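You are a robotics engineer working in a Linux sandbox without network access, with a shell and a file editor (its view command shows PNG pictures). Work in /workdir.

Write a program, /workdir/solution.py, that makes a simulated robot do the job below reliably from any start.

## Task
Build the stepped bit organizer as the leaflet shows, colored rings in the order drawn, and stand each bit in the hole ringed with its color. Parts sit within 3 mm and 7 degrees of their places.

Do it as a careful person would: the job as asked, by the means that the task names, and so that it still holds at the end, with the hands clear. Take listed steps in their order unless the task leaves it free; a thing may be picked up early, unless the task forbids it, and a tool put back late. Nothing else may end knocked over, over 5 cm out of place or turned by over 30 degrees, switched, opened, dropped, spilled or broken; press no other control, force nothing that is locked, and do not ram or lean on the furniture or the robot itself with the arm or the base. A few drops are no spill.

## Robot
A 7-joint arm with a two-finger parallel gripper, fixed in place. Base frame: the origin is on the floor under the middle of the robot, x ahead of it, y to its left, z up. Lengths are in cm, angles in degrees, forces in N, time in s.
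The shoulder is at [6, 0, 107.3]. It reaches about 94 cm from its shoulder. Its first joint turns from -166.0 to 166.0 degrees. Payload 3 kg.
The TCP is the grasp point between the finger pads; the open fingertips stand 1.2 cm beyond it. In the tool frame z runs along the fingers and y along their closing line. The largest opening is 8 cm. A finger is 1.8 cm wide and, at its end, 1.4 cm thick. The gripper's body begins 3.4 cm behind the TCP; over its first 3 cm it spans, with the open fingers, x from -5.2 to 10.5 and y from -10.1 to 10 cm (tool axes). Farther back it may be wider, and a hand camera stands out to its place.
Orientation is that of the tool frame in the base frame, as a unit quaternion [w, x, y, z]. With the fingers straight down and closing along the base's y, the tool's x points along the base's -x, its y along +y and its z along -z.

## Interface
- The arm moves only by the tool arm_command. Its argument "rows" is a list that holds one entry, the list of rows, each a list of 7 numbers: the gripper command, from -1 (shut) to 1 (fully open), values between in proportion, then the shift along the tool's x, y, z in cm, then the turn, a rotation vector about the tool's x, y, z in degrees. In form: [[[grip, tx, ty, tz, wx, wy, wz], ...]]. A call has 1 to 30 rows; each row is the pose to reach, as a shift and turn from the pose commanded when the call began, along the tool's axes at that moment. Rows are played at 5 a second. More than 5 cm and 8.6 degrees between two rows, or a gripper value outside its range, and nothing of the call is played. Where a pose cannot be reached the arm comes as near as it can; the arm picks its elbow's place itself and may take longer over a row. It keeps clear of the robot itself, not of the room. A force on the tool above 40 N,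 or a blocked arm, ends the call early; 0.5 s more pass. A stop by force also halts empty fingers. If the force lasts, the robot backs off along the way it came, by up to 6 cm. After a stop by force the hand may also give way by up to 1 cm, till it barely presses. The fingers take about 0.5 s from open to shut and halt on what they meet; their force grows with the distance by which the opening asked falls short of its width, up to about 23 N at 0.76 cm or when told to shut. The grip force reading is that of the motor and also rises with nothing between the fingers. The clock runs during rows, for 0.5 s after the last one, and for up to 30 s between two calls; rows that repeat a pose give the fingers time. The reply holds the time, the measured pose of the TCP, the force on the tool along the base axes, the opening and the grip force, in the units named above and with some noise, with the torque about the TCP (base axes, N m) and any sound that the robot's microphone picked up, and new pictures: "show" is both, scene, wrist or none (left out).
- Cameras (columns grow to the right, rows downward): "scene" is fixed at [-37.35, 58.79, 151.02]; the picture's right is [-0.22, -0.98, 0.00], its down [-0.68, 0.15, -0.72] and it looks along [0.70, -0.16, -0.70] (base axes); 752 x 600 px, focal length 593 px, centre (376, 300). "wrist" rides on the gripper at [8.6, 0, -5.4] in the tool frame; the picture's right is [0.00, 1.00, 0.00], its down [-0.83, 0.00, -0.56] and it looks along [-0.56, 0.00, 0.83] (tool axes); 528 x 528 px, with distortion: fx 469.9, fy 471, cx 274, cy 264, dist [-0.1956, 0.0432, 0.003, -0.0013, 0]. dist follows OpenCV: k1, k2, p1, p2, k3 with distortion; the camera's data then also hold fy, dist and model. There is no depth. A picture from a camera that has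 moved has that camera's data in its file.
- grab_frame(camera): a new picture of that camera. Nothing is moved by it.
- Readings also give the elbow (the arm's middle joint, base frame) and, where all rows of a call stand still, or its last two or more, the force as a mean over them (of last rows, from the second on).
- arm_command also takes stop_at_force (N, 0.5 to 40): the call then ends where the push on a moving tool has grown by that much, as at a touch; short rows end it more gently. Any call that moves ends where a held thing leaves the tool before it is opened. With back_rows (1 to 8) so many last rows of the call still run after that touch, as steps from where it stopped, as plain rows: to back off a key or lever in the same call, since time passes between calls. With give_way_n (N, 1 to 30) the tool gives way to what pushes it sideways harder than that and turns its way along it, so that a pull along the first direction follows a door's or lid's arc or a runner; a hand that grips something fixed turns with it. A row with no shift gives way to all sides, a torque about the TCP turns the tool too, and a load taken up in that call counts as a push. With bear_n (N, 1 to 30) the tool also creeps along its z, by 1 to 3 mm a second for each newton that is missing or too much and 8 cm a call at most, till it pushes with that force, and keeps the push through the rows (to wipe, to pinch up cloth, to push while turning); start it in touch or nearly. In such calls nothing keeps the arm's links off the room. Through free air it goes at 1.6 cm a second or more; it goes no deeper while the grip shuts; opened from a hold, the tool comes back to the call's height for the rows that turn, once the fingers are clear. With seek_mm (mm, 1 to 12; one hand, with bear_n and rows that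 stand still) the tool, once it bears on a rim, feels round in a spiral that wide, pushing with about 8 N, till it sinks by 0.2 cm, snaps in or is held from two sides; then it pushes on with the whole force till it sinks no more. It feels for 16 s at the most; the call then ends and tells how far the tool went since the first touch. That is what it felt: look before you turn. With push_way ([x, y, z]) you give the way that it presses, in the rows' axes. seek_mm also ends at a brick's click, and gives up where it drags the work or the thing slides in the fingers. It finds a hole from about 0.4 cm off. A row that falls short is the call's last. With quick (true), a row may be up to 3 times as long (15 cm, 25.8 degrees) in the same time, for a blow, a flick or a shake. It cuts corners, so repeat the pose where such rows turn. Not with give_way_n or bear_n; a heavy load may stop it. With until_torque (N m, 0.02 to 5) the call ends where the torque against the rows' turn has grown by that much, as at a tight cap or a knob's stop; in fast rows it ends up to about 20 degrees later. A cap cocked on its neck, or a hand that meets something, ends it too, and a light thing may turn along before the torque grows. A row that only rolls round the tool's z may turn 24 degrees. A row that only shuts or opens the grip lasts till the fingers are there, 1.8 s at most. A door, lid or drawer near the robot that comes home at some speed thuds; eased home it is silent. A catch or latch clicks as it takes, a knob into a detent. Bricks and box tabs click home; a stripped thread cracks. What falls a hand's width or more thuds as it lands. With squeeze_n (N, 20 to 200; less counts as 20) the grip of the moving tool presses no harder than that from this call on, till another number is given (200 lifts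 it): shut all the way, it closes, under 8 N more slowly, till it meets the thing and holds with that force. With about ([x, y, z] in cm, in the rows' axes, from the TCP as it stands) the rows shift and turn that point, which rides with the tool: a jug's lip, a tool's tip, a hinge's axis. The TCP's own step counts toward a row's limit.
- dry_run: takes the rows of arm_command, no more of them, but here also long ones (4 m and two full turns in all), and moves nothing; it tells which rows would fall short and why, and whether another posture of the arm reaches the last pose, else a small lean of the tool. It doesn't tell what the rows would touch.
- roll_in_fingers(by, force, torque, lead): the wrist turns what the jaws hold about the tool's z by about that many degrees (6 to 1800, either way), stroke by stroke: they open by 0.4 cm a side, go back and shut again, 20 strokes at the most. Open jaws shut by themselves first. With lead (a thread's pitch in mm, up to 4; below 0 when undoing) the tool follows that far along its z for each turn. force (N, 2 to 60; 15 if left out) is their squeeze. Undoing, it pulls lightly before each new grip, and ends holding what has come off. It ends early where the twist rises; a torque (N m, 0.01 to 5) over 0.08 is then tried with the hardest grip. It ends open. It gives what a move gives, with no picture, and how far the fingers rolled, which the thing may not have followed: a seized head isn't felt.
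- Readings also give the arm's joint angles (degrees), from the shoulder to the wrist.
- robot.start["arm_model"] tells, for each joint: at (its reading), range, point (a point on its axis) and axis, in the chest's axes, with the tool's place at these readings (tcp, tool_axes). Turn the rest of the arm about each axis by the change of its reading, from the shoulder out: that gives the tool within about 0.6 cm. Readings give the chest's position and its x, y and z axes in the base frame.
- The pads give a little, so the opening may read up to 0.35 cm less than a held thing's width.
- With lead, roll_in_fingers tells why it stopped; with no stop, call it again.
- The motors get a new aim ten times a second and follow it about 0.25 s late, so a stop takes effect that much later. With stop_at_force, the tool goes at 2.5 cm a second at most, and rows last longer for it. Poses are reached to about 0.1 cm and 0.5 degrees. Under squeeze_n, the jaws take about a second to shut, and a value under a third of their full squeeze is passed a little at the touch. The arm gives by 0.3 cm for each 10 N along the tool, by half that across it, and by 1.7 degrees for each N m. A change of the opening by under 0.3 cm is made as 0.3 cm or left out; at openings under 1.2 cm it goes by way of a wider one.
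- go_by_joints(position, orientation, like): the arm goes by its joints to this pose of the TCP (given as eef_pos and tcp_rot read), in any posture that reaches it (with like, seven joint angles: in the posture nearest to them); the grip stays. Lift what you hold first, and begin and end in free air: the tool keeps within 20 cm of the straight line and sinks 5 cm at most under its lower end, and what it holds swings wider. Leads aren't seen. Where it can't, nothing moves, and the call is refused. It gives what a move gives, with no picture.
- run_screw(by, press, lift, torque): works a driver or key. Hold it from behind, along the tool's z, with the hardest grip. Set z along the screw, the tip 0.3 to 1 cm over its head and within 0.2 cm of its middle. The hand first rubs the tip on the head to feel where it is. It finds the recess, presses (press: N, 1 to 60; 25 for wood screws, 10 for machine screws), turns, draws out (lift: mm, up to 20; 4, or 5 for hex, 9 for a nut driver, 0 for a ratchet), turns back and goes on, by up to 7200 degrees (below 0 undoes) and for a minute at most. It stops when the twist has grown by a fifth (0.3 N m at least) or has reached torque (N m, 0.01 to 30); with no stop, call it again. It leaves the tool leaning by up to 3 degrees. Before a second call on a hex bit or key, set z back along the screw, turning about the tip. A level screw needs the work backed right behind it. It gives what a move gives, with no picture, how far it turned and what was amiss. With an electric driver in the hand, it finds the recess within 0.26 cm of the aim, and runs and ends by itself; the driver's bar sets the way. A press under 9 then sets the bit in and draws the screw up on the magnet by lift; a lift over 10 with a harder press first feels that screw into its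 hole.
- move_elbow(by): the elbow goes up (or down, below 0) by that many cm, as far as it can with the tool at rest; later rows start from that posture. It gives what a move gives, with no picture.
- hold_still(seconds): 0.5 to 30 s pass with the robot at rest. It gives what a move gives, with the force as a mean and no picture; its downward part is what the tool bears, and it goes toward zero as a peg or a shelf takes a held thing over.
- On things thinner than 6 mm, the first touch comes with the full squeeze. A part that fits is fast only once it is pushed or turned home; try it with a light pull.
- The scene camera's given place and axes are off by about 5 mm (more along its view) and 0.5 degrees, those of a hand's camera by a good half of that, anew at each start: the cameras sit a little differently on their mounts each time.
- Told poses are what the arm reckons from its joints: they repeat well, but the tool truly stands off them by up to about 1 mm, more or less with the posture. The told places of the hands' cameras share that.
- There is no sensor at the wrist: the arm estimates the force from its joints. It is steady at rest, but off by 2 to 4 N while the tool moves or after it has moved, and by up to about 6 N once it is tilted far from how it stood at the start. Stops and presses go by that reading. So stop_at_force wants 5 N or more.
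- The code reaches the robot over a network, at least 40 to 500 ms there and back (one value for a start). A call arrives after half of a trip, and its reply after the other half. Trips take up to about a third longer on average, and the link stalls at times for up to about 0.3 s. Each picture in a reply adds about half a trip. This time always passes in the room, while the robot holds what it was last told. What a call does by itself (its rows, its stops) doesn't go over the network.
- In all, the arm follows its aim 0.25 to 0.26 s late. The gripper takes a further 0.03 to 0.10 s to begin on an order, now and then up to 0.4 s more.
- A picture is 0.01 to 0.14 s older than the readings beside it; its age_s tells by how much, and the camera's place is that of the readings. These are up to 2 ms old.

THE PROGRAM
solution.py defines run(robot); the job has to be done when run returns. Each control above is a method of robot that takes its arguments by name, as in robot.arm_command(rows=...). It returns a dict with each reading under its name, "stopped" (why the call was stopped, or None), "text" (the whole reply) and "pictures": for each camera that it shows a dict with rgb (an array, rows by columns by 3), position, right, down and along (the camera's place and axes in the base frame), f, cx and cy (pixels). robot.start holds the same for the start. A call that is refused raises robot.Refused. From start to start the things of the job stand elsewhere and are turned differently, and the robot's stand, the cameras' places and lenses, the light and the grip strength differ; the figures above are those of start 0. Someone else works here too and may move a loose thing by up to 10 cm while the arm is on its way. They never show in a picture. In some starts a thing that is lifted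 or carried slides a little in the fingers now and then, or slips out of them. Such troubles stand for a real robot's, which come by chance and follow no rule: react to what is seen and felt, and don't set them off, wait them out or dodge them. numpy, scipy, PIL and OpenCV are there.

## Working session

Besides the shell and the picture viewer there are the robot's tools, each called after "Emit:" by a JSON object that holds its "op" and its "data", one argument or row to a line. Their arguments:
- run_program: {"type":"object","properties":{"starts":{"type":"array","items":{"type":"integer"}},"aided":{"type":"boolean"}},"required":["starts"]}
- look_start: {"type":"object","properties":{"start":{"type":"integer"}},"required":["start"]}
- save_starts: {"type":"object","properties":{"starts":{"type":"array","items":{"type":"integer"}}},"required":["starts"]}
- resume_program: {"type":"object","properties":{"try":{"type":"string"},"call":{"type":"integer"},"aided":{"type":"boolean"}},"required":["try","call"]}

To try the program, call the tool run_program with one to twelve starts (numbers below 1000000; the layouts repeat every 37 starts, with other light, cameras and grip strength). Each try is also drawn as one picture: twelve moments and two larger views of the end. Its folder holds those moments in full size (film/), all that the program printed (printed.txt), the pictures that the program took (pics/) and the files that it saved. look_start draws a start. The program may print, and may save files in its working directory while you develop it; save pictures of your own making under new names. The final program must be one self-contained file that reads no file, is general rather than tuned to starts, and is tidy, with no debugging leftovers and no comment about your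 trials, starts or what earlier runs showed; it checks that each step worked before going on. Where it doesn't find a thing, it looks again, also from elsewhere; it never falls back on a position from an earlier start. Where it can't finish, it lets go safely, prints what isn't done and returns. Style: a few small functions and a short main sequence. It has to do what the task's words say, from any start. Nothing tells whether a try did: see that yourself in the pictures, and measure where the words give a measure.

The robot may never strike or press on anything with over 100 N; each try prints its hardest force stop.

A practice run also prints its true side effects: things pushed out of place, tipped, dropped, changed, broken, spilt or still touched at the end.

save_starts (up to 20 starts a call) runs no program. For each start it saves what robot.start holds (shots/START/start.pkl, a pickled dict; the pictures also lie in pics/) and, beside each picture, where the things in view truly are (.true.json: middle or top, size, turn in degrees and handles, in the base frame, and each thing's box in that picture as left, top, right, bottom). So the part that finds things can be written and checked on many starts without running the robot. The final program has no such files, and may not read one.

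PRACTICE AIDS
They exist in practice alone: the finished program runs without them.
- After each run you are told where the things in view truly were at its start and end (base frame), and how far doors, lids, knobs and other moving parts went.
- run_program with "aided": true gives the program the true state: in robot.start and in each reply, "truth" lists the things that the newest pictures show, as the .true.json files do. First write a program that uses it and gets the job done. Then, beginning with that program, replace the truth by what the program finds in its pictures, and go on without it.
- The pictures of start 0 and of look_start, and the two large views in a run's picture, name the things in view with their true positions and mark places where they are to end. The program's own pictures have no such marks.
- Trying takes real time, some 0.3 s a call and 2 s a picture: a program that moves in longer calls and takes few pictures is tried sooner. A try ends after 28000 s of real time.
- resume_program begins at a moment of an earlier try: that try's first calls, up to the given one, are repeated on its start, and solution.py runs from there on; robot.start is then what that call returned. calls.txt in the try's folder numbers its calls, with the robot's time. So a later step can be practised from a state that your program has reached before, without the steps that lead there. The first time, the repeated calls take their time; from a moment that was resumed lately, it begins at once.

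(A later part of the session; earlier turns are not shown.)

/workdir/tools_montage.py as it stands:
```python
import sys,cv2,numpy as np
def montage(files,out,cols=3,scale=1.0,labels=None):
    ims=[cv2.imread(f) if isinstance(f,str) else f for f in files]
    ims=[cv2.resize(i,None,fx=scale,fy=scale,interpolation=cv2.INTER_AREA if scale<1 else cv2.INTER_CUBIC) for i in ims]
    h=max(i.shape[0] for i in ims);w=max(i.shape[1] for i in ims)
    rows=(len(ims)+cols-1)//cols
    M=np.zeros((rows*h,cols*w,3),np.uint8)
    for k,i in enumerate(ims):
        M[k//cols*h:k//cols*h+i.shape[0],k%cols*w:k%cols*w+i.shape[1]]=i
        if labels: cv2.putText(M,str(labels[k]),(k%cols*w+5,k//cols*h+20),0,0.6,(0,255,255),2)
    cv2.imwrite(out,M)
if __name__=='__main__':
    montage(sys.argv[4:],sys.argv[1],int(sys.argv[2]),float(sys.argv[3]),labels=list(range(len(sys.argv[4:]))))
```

View /workdir/tmp/m.png

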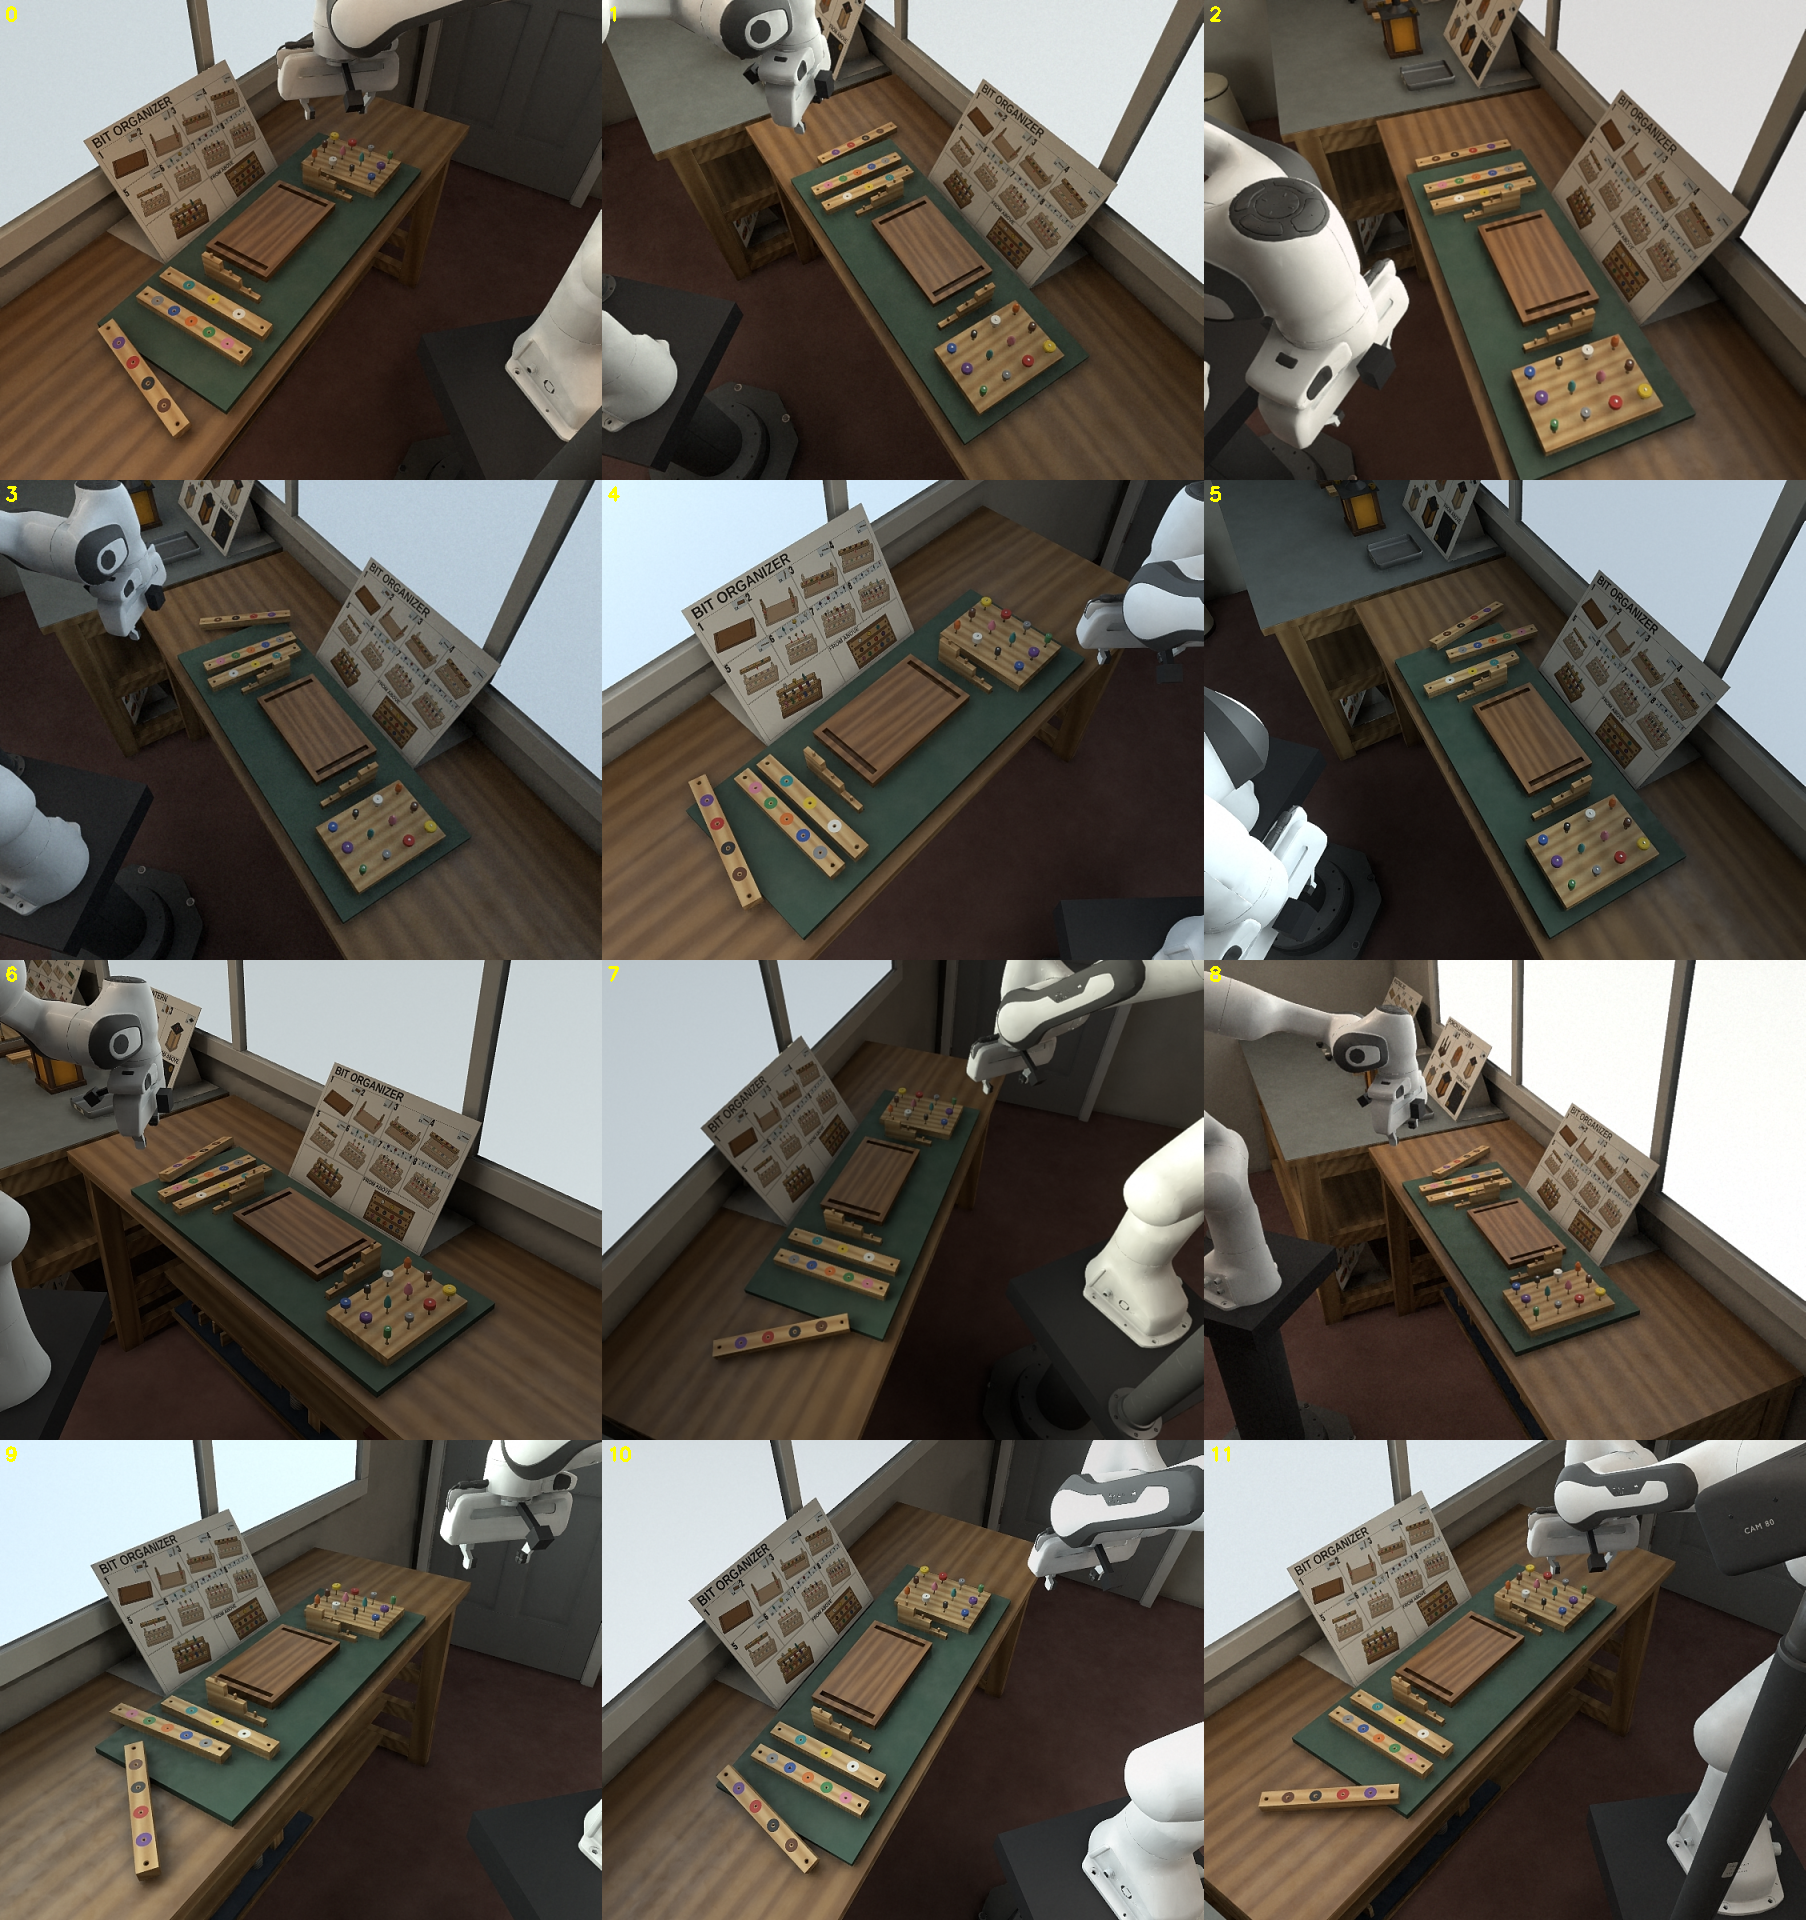

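View /workdir/tmp/m2.png

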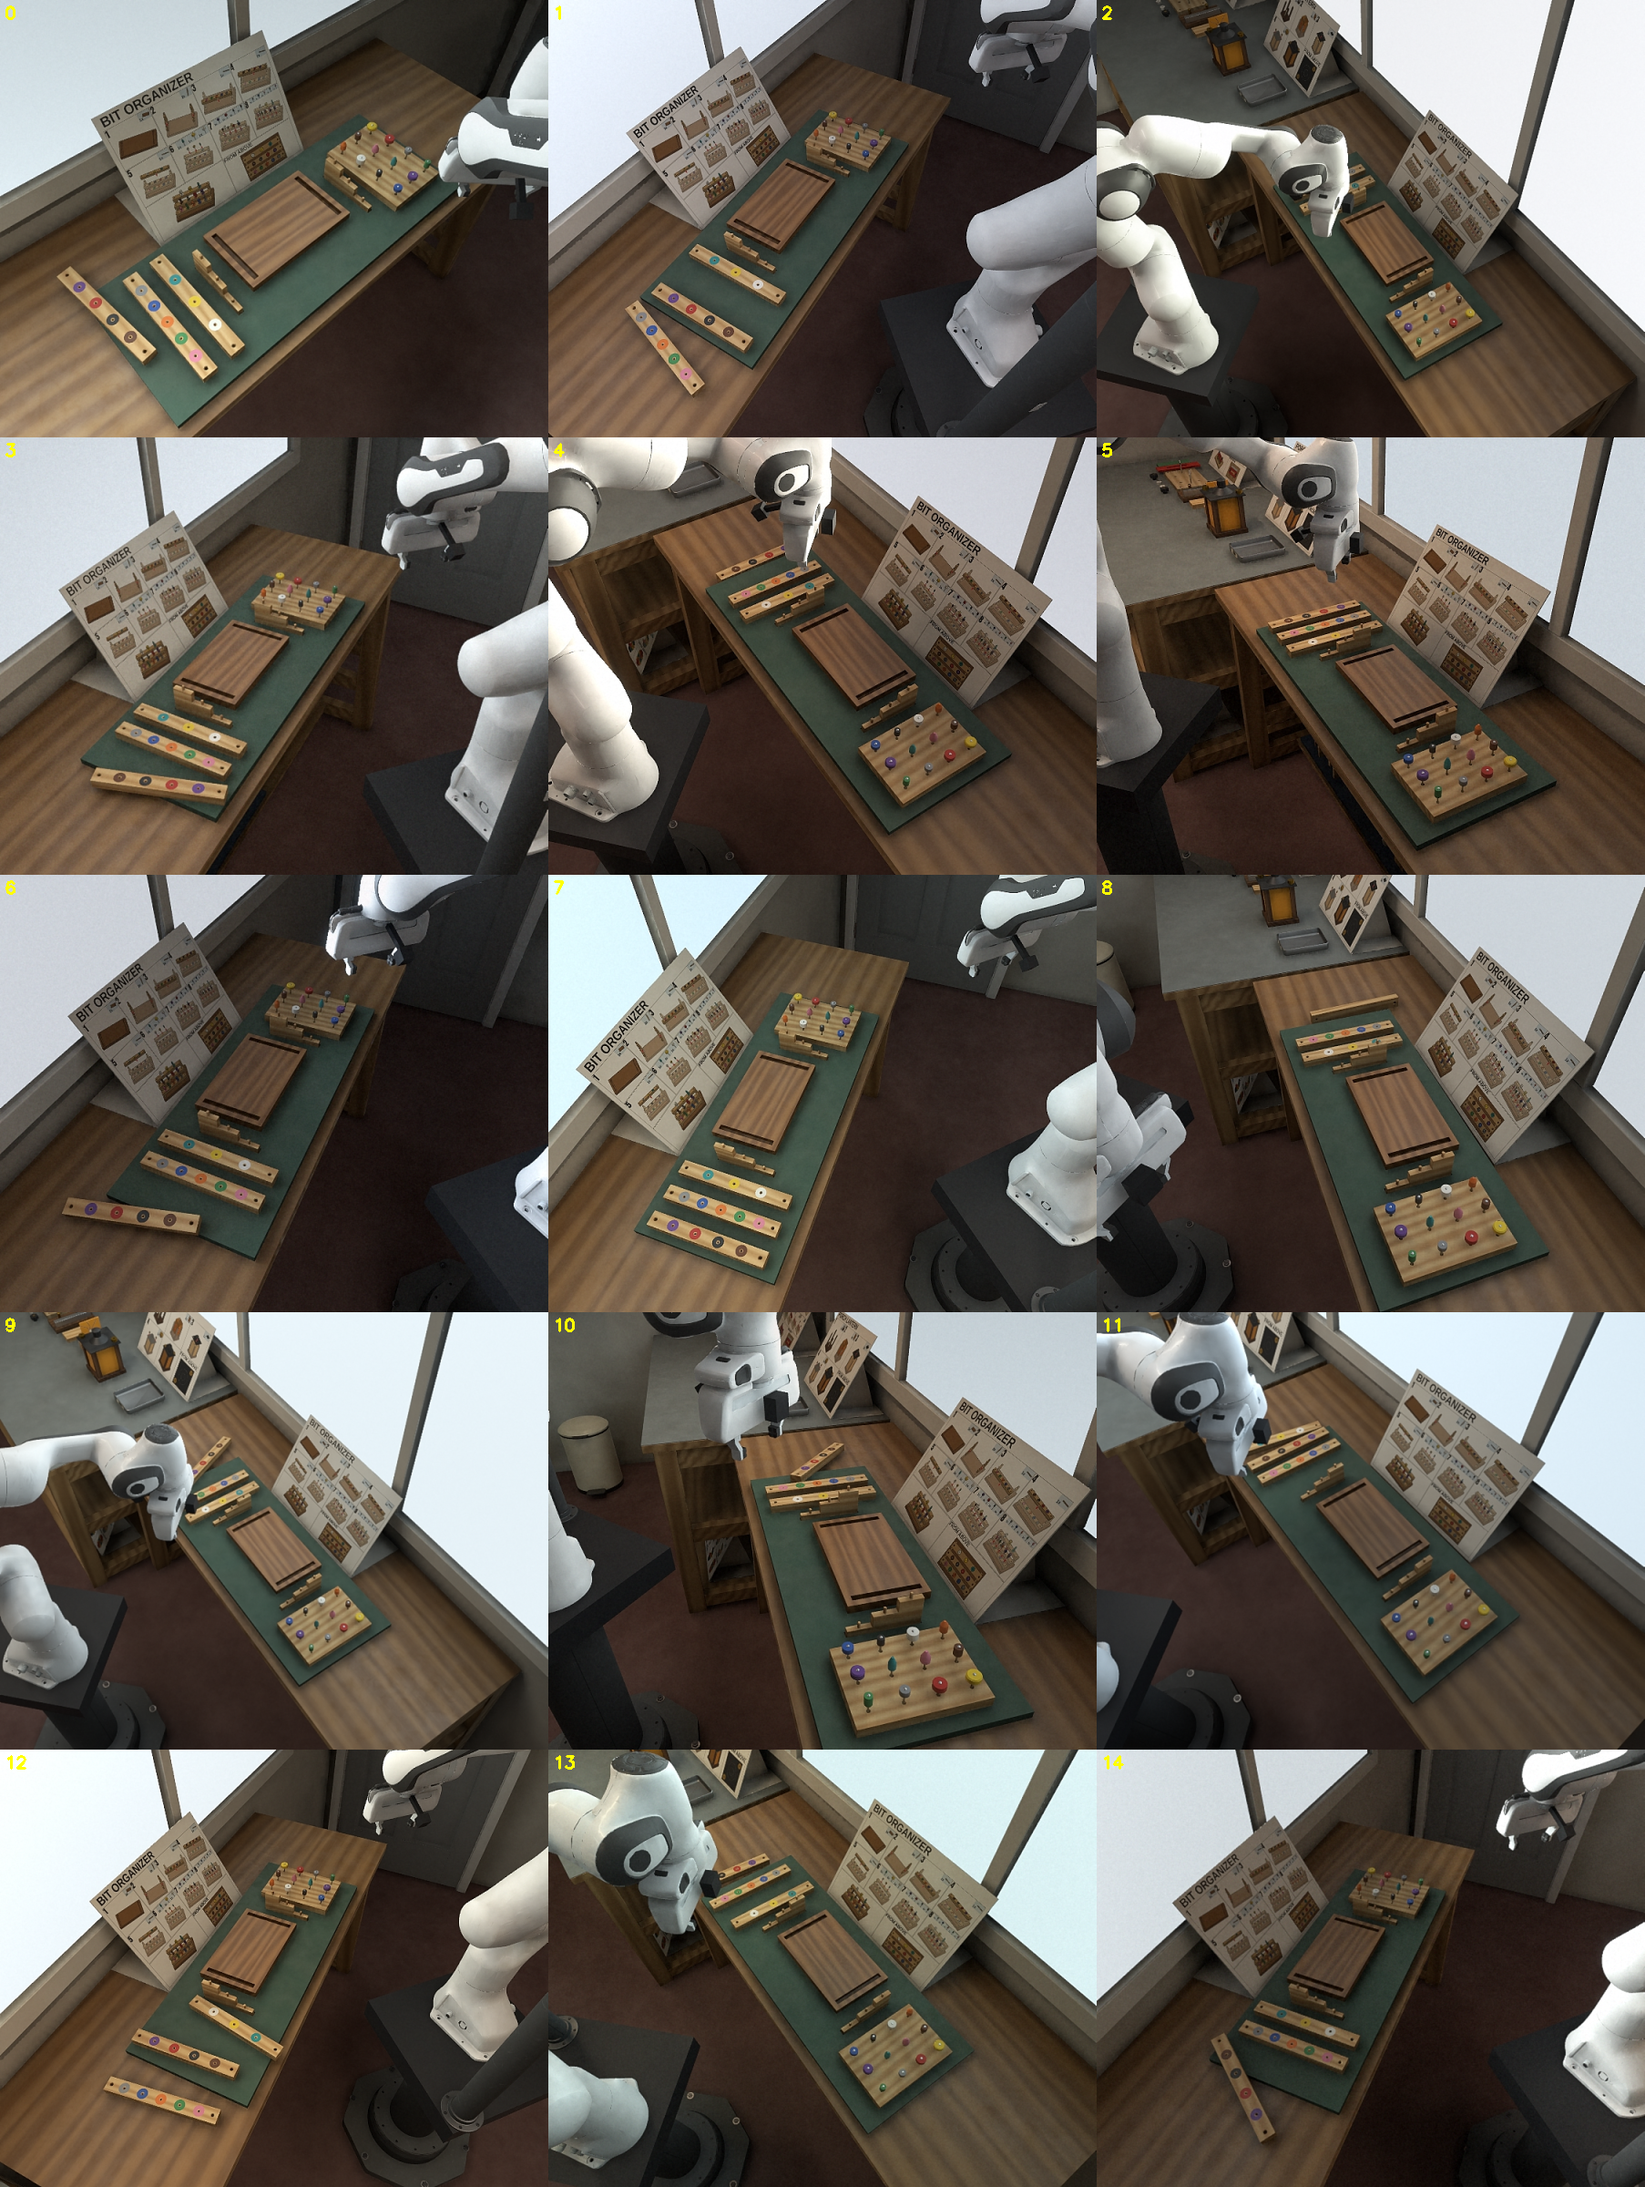

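```bash
cd /workdir; cat > explore1.py <<'E'
import numpy as np, pickle
from scipy.spatial.transform import Rotation as Rot
def quat(R):
    x,y,z,w=Rot.from_matrix(R).as_quat(); return [w,x,y,z]
def pose(r):
    w,x,y,z=r['tcp_rot']; return Rot.from_quat([x,y,z,w]).as_matrix(), np.array(r['eef_pos'],float)
CAM=np.array([8.6,0,-5.4]); CR=np.array([[0,1,0],[-.827,0,-.562],[-.562,0,.827]]).T
class A:
    def __init__(s,robot):
        s.r=robot; s.last=robot.start; s.g=1; s.log=[]
    def go(s,R,p,show=None,**k):
        R0,p0=pose(s.last)
        d=R0.T@(p-p0); w=Rot.from_matrix(R0.T@R).as_rotvec(degrees=True)
        n=int(max(1,np.ceil(np.linalg.norm(d)/3),np.ceil(np.linalg.norm(w)/7)))
        rows=[[s.g,*(d*i/n),*(w*i/n)] for i in range(1,n+1)]
        rows=[[float(x) for x in r] for r in rows]
        if show: k['show']=show
        s.last=s.r.arm_command(rows=[rows],**k)
        R1,p1=pose(s.last)
        print('go err',(p1-p).round(3),Rot.from_matrix(R.T@R1).as_rotvec(degrees=True).round(2),s.last['stopped'],s.last['joint angles'])
        s.log.append(s.last)
    def look(s,target,dist,az,el):
        a,e=np.radians([az,el])
        along=np.array([np.cos(a)*np.cos(e),np.sin(a)*np.cos(e),-np.sin(e)])
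        right=np.array([np.sin(a),-np.cos(a),0])
        return s.look2(target,dist,along,right)
    def look2(s,target,dist,along,right):
        down=np.cross(along,right)
        Rc=np.array([right,down,along]).T
        R=Rc@np.linalg.inv(CR); R=Rot.from_matrix(R).as_matrix()
        p=target-dist*along-R@CAM
        s.go(R,p,'wrist')
def run(robot):
    a=A(robot)
    print(robot.start.get('truth'))
    c=np.array([43.55,46.4,0]); u=np.array([1,-1,0])/2**.5; v=np.array([1,1,0])/2**.5
    W=lambda x,y,z: c+x*u+y*v+np.array([0,0,z])
    def L(t,d,az,el):
        # camera on the robot's side
        aa,e=np.radians([45+az,el])
        along=np.array([np.cos(aa)*np.cos(e),np.sin(aa)*np.cos(e),-np.sin(e)])
        right=np.array([-np.sin(aa),np.cos(aa),0])
        a.look2(t,d,along,right)
    L(W(0,22,90),50,0,35)
    print(a.last['text']); print(a.last.keys())
    for x,y,z in [(-9,26,98),(9,26,98),(9,21,89),(-9,21,89),(-9,18,82),(9,18,82)]:
        L(W(x,y,z),26,0,35)
    L(W(0,0,76),40,0,60)
    L(W(-14,0,77),22,0,60)
    L(W(-18.5,0,78),22,60,50)
    L(W(-30,0,77),35,0,60)
    L(W(-25,-6,77),17,0,60)
    L(W(0,0,76),40,0,60)
    L(W(14,0,77),22,0,60)
    L(W(18.5,0,78),22,-70,50)
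    L(W(30,0,79),28,0,60)
    L(W(30,-5,79),18,0,45)
    a.g=-1
    R,p=pose(a.last); a.go(R,p+[0,0,10],'both')
    a.g=-.5
    R,p=pose(a.last); a.go(R,p+[0,0,1],'both')
    print(a.last['text'])
    print(robot.dry_run(rows=[[[1,-40,0,0,0,0,0]]]))
    pickle.dump(a.log,open('log.pkl','wb'))
E
cp explore1.py solution.py
```

```text
(no output)
```

Emit:
{"op": "run_program", "data": {
  "starts": [0],
  "aided": true
}}

```text
start 0: the program ran to its end; ended at 41 s after 20 calls; force stops 0; side effects: none; picture: runs/005_start0/film.png
truly, at the start (base frame, cm): stepped side middle [30.5, 59.5, 78.6], turned -45.0 degrees; stepped side middle [56.6, 33.3, 78.6], turned -45.0 degrees; pink cone stone middle [66.5, 26.9, 78.7], turned -45.0 degrees; green barrel stone middle [62.2, 15.6, 78.5], turned -45.0 degrees; orange bullet stone middle [66.8, 34.3, 78.7], turned -45.0 degrees; blue wheel stone middle [55.2, 22.7, 78.1], turned -45.0 degrees; grey cup stone middle [66.1, 19.5, 78.3], turned -45.0 degrees; five hole rail middle [18.2, 69.2, 76.5], turned 45.0 degrees; brown coarse drum middle [70.4, 30.8, 78.4], turned -45.0 degrees; black fine drum middle [59.0, 26.6, 78.3], turned -45.0 degrees; red flap sander middle [70.0, 23.4, 78.1], turned -45.0 degrees; purple abrasive buff middle [58.7, 19.1, 78.2], turned -45.0 degrees; four hole rail middle [9.5, 74.7, 75.0], turned 42.0 degrees; white felt bob middle [62.9, 30.4, 78.3], turned -45.0 degrees; yellow cotton mop middle [73.9, 27.3, 78.2], turned -45.0 degrees; teal rubber point middle [62.6, 23.0, 78.8], turned -45.0 degrees
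truly, at the end (base frame, cm): stepped side middle [30.5, 59.5, 78.6], turned -45.0 degrees; stepped side middle [56.6, 33.3, 78.6], turned -45.0 degrees; pink cone stone middle [66.5, 26.9, 78.7], turned -45.0 degrees; green barrel stone middle [62.2, 15.6, 78.5], turned -45.0 degrees; orange bullet stone middle [66.8, 34.3, 78.7], turned -45.0 degrees; blue wheel stone middle [55.2, 22.7, 78.1], turned -45.0 degrees; grey cup stone middle [66.1, 19.5, 78.3], turned -45.0 degrees; five hole rail middle [18.2, 69.2, 76.5], turned 45.0 degrees; brown coarse drum middle [70.4, 30.8, 78.4], turned -45.0 degrees; black fine drum middle [59.0, 26.6, 78.3], turned -45.0 degrees; red flap sander middle [70.0, 23.4, 78.1], turned -45.0 degrees; purple abrasive buff middle [58.7, 19.1, 78.2], turned -45.0 degrees; four hole rail middle [9.5, 74.7, 75.0], turned 42.0 degrees; white felt bob middle [62.9, 30.4, 78.3], turned -45.0 degrees; yellow cotton mop middle [73.9, 27.3, 78.2], turned -45.0 degrees; teal rubber point middle [62.6, 23.0, 78.8], turned -45.0 degrees
hort: row 1 (row 1: the arm is stretched; short by 11.4 cm and 0.0 degrees; no clear posture reaches the last pose from here)', 'would fall short': 'row 1 (row 1: the arm is stretched; short by 11.4 cm and 0.0 degrees; no clear posture reaches the last pose from here)', 'truth': [{'name': 'stepped side', 'centre': [30.5, 59.5, 78.6], 'size': [1.2, 13.8, 8.4], 'yaw': -45.0, 'tilt': 0, 'foot_top_z': [74.4, 82.8]}, {'name': 'stepped side', 'centre': [56.6, 33.3, 78.6], 'size': [1.2, 13.8, 8.4], 'yaw': -45.0, 'tilt': 0, 'foot_top_z': [74.4, 82.8]}, {'name': 'pink cone stone', 'centre': [66.5, 26.9, 78.7], 'size': [1.6, 1.6, 5.6], 'yaw': -45.0, 'tilt': 2, 'foot_top_z': [75.9, 81.5]}, {'name': 'green barrel stone', 'centre':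 [62.2, 15.6, 78.5], 'size': [1.3, 1.3, 5.2], 'yaw': -45.0, 'tilt': 2, 'foot_top_z': [75.9, 81.1]}, {'name': 'orange bullet stone', 'centre': [66.8, 34.3, 78.7], 'size': [1.4, 1.4, 5.6], 'yaw': -45.0, 'tilt': 2, 'foot_top_z': [75.9, 81.5]}, {'name': 'blue wheel stone', 'centre': [55.2, 22.7, 78.1], 'size': [1.9, 1.9, 4.3], 'yaw': -45.0, 'tilt': 2, 'foot_top_z': [75.9, 80.2]}, {'name': 'grey cup stone', 'centre': [66.1, 19.5, 78.3], 'size': [1.6, 1.6, 4.8], 'yaw': -45.0, 'tilt': 2, 'foot_top_z': [75.9, 80.7]}, {'name': 'five hole rail', 'centre': [18.2, 69.2, 76.5], 'size': [26.2, 3.2, 2.0], 'yaw': 45.0, 'tilt': 0, 'foot_top_z': [75.5, 77.5]}, {'name': 'brown coarse drum', 'centre': [70.4, 30.8, 78.4], 'size': [1.5, 1.5, 5.0], 'yaw': -45.0, 'tilt': 2, 'foot_top_z': [75.9, 80.9]}, {'name': 'black fine drum', 'centre': [59.0, 26.6, 78.3], 'size': [1.3, 1.3, 4.8], 'yaw': -45.0, 'tilt': 2, 'foot_top_z': [75.9, 80.7]}, {'name': 'red flap sander', 'centre': [70.0, 23.4, 78.1], 'size': [2.2, 2.2, 4.4], 'yaw': -45.0, 'tilt': 2, 'foot_top_z': [75.9, 80.3]}, {'name': 'purple abrasive buff', 'centre': [58.7, 19.1, 78.2], 'size': [2.2, 2.2, 4.6], 'yaw': -45.0, 'tilt': 2, 'foot_top_z': [75.9, 80.5]}, {'name': 'four hole rail', 'centre': [9.5, 74.7, 75.0], 'size': [26.2, 3.2, 2.0], 'yaw': 42.0, 'tilt': 0, 'foot_top_z': [74.0, 76.0]}, {'name': 'white felt bob', 'centre': [62.9, 30.4, 78.3], 'size': [2.0, 2.0, 4.7], 'yaw': -45.0, 'tilt': 2, 'foot_top_z': [75.9, 80.6]}, {'name': 'yellow cotton mop', 'centre': [73.9, 27.3, 78.2], 'size': [2.4, 2.4, 4.5], 'yaw': -45.0, 'tilt': 2, 'foot_top_z': [75.8, 80.5]}, {'name': 'teal rubber point', 'centre': [62.6, 23.0, 78.8], 'size': [1.3, 1.3, 5.8], 'yaw': -45.0, 'tilt': 2, 'foot_top_z': [75.9, 81.7]}], 'pictures': {}}
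```

```bash
cd /workdir; ls runs/005_start0 runs/005_start0/pics; cut -c1-300 runs/005_start0/printed.txt | tail -n +2; python3 tools_montage.py tmp/m.png 3 1.1 runs/005_start0/pics/00[1-7]_wrist.png
```

```text
runs/005_start0:
calls.txt
film
film.png
log.pkl
pics
printed.txt
solution.py

runs/005_start0/pics:
000_scene.json
000_scene.png
000_wrist.json
000_wrist.png
001_wrist.json
001_wrist.png
002_wrist.json
002_wrist.png
004_wrist.json
004_wrist.png
005_wrist.json
005_wrist.png
006_wrist.json
006_wrist.png
008_wrist.json
008_wrist.png
009_wrist.json
009_wrist.png
010_wrist.json
010_wrist.png
012_wrist.json
012_wrist.png
013_wrist.json
013_wrist.png
014_wrist.json
014_wrist.png
016_wrist.json
016_wrist.png
017_wrist.json
017_wrist.png
018_wrist.json
018_wrist.png
020_wrist.json
020_wrist.png
021_wrist.json
021_wrist.png
023_wrist.json
023_wrist.png
024_scene.json
024_scene.png
024_wrist.json
024_wrist.png
025_scene.json
025_scene.png
025_wrist.json
025_wrist.png
go err [ 0.044 -0.006 -0.025] [ 0.04  0.13 -0.21] None [29.2, -22.2, 21.4, 132.7, 8.1, 47.7, 1.0]
time_s: 3.4
eef_pos: [37.23, 40.03, 116.66]
tcp_rot: [0.166, -0.378, 0.908, 0.068]
ft_force: [2.1, -1.2, 0.0]
wrist_torque: [0.18, 0.1, 0.15]
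finger_gap: 8.0
finger_force: 0.1
joint angles: [29.2, -22.2, 21.4, 132.7, 8.1, 47.7, 1.0]
elbow: [0.28, 0.31, 139.5]
joints allow a turn about the tool's z of: [130.0, -260.0]
chest position: [-0.0, -0.01, 107.32]
chest axes: [[1.0, 0.0, -0.0002], [0.0, 1.0, 0.0001], [0.0002, -0.0001, 1.0]]
dict_keys(['stopped', 'text', 'time_s', 'eef_pos', 'tcp_rot', 'ft_force', 'wrist_torque', 'finger_gap', 'finger_force', 'joint angles', 'elbow', "joints allow a turn about the tool's z of", 'chest position', 'chest axes', 'truth', 'pictures'])
go err [ 0.058 -0.02   0.081] [-0.14  0.05 -0.03] None [36.6, 28.2, 26.5, 82.8, -21.2, 52.6, 23.4]
go err [-0.09  -0.052  0.071] [-0.16 -0.22 -0.07] None [21.1, 24.2, 26.0, 88.9, -12.7, 48.5, 4.8]
go err [-0.024  0.034 -0.059] [ 0.14 -0.12  0.4 ] None [19.3, 20.3, 24.9, 108.3, -13.5, 32.8, 6.8]
go err [ 0.044 -0.104 -0.029] [0.26 0.06 0.12] None [36.1, 23.2, 24.0, 103.3, -23.0, 36.9, 28.1]
go err [-0.085  0.087  0.011] [-0.   -0.13 -0.36] None [37.8, 24.5, 21.0, 112.2, -28.2, 26.6, 33.5]
go err [-0.033  0.015 -0.029] [-0.43  0.18  0.03] None [17.8, 22.3, 24.7, 117.1, -17.4, 22.7, 9.1]
go err [ 0.007 -0.013 -0.136] [ 0.23 -0.26  0.09] None [18.3, -9.4, 33.1, 130.7, 6.0, 61.2, 2.8]
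go err [-0.028  0.053  0.063] [0.13 0.57 0.19] None [32.8, 27.9, 33.9, 111.5, -17.6, 50.9, 31.1]
go err [-0.033 -0.034  0.04 ] [ 0.22 -0.3  -0.15] None [18.8, 29.0, 46.6, 118.3, -26.7, 39.2, -23.7]
go err [ 0.052  0.006 -0.096] [-0.06  0.12  0.29] None [42.3, 22.3, 42.6, 103.7, -13.5, 63.7, 44.9]
go err [0.005 0.05  0.033] [-0.08  0.23 -0.33] None [42.4, 35.7, 35.1, 108.5, -24.0, 47.7, 44.7]
go err [-0.123 -0.123  0.024] [-0.04 -0.5  -0.07] None [15.2, -10.3, 35.9, 131.0, 7.3, 61.3, 1.8]
go err [ 0.033 -0.078 -0.047] [0.05 0.17 0.04] None [10.9, 21.4, 27.2, 118.9, -14.0, 47.2, 1.8]
go err [-0.024  0.052  0.09 ] [ 0.36 -0.03  0.08] None [24.8, 18.4, 13.9, 121.8, -15.5, 38.9, 75.0]
go err [-0.029 -0.023 -0.044] [-0.22 -0.07  0.03] None [2.7, 15.5, 19.8, 113.7, -8.0, 55.9, -18.3]
go err [-0.007 -0.    -0.045] [ 0.15 -0.06 -0.01] None [-4.4, 18.1, 23.1, 131.7, -5.7, 21.9, -22.8]
go err [-0.06 -0.08  0.03] [ 0.01 -0.    0.11] None [-7.7, 5.6, 27.1, 129.8, 3.5, 35.3, -28.5]
go err [ 0.07  0.01 -0.01] [-0.01  0.   -0.11] None [-7.7, 4.6, 27.1, 129.3, 4.1, 36.8, -28.8]
time_s: 40.9
eef_pos: [58.92, 19.27, 99.01]
tcp_rot: [0.088, -0.381, 0.92, 0.035]
ft_force: [1.8, -1.2, -0.4]
wrist_torque: [0.24, 0.05, 0.1]
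finger_gap: 2.0
finger_force: 0.0
joint angles: [-7.7, 4.6, 27.1, 129.3, 4.1, 36.8, -28.8]
elbow: [16.28, 2.42, 138.2]
joints allow a turn about the tool's z of: [150.0, -180.0]
chest position: [-0.01, 0.0, 107.32]
chest axes: [[1.0, 0.0, 0.0], [0.0, 1.0, 0.0], [0.0, 0.0, 1.0]]
{'stopped': None, 'text': 'would fall short: row 1 (row 1: the arm is stretched; short by 11.4 cm and 0.0 degrees; no clear posture reaches the last pose from here)', 'would fall short': 'row 1 (row 1: the arm is stretched; short by 11.4 cm and 0.0 degrees; no clear posture reaches the last pose fro
```

View /workdir/tmp/m.png

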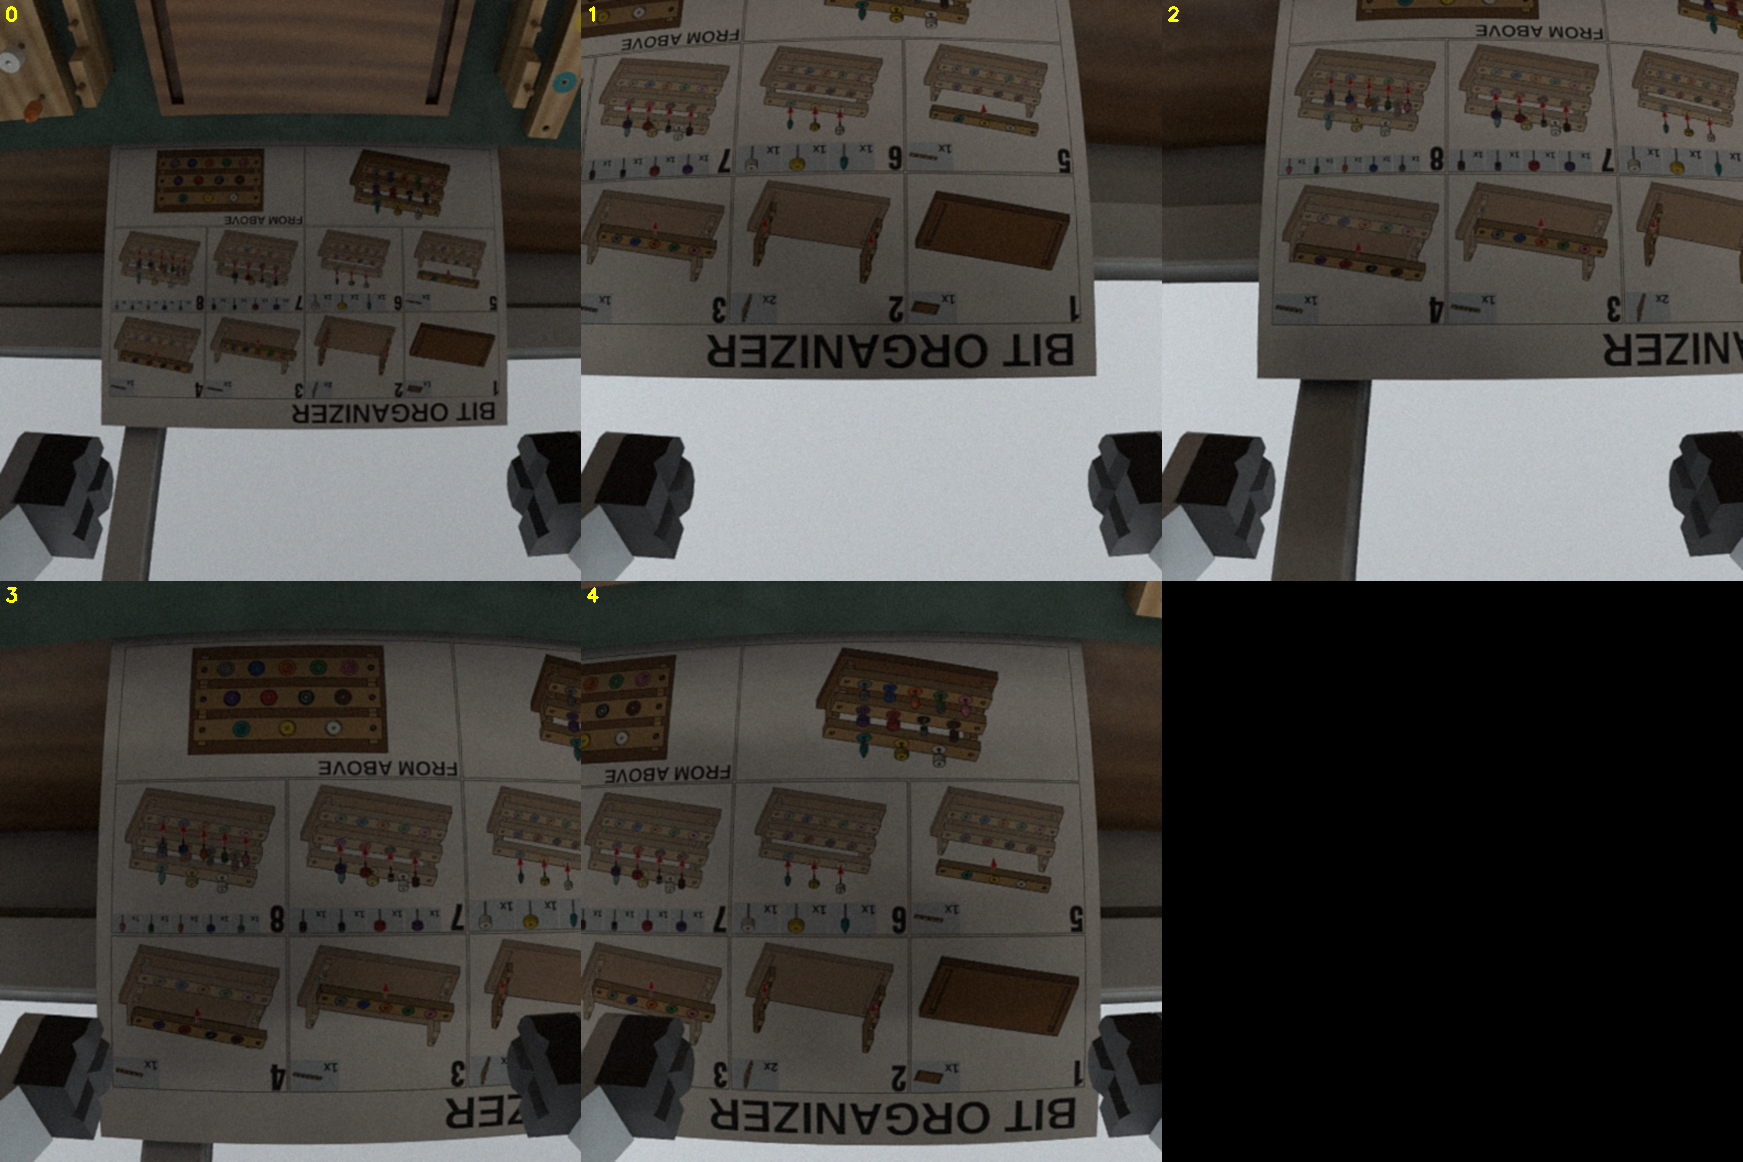

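```bash
cd /workdir; cat > tools_bright.py <<'E'
import cv2,numpy as np
def br(f,rot=False,g=0.65):
    im=cv2.imread(f) if isinstance(f,str) else f
    im=(255*(im/255.)**g).astype(np.uint8)
    return im[::-1,::-1].copy() if rot else im
E
python3 - <<'E'
from tools_bright import *; from tools_montage import *
d='runs/005_start0/pics/'
montage([br(d+f'{i:03d}_wrist.png',True) for i in (10,12,13,14,16,18,20,21,23)],'tmp/m.png',3,1.2)
a=br(d+'005_wrist.png',True,.55);b=br(d+'006_wrist.png',True,.55)
montage([b[130:490,20:528],a[130:490,0:450]],'tmp/m2.png',2,2)
E
```

```text
(no output)
```

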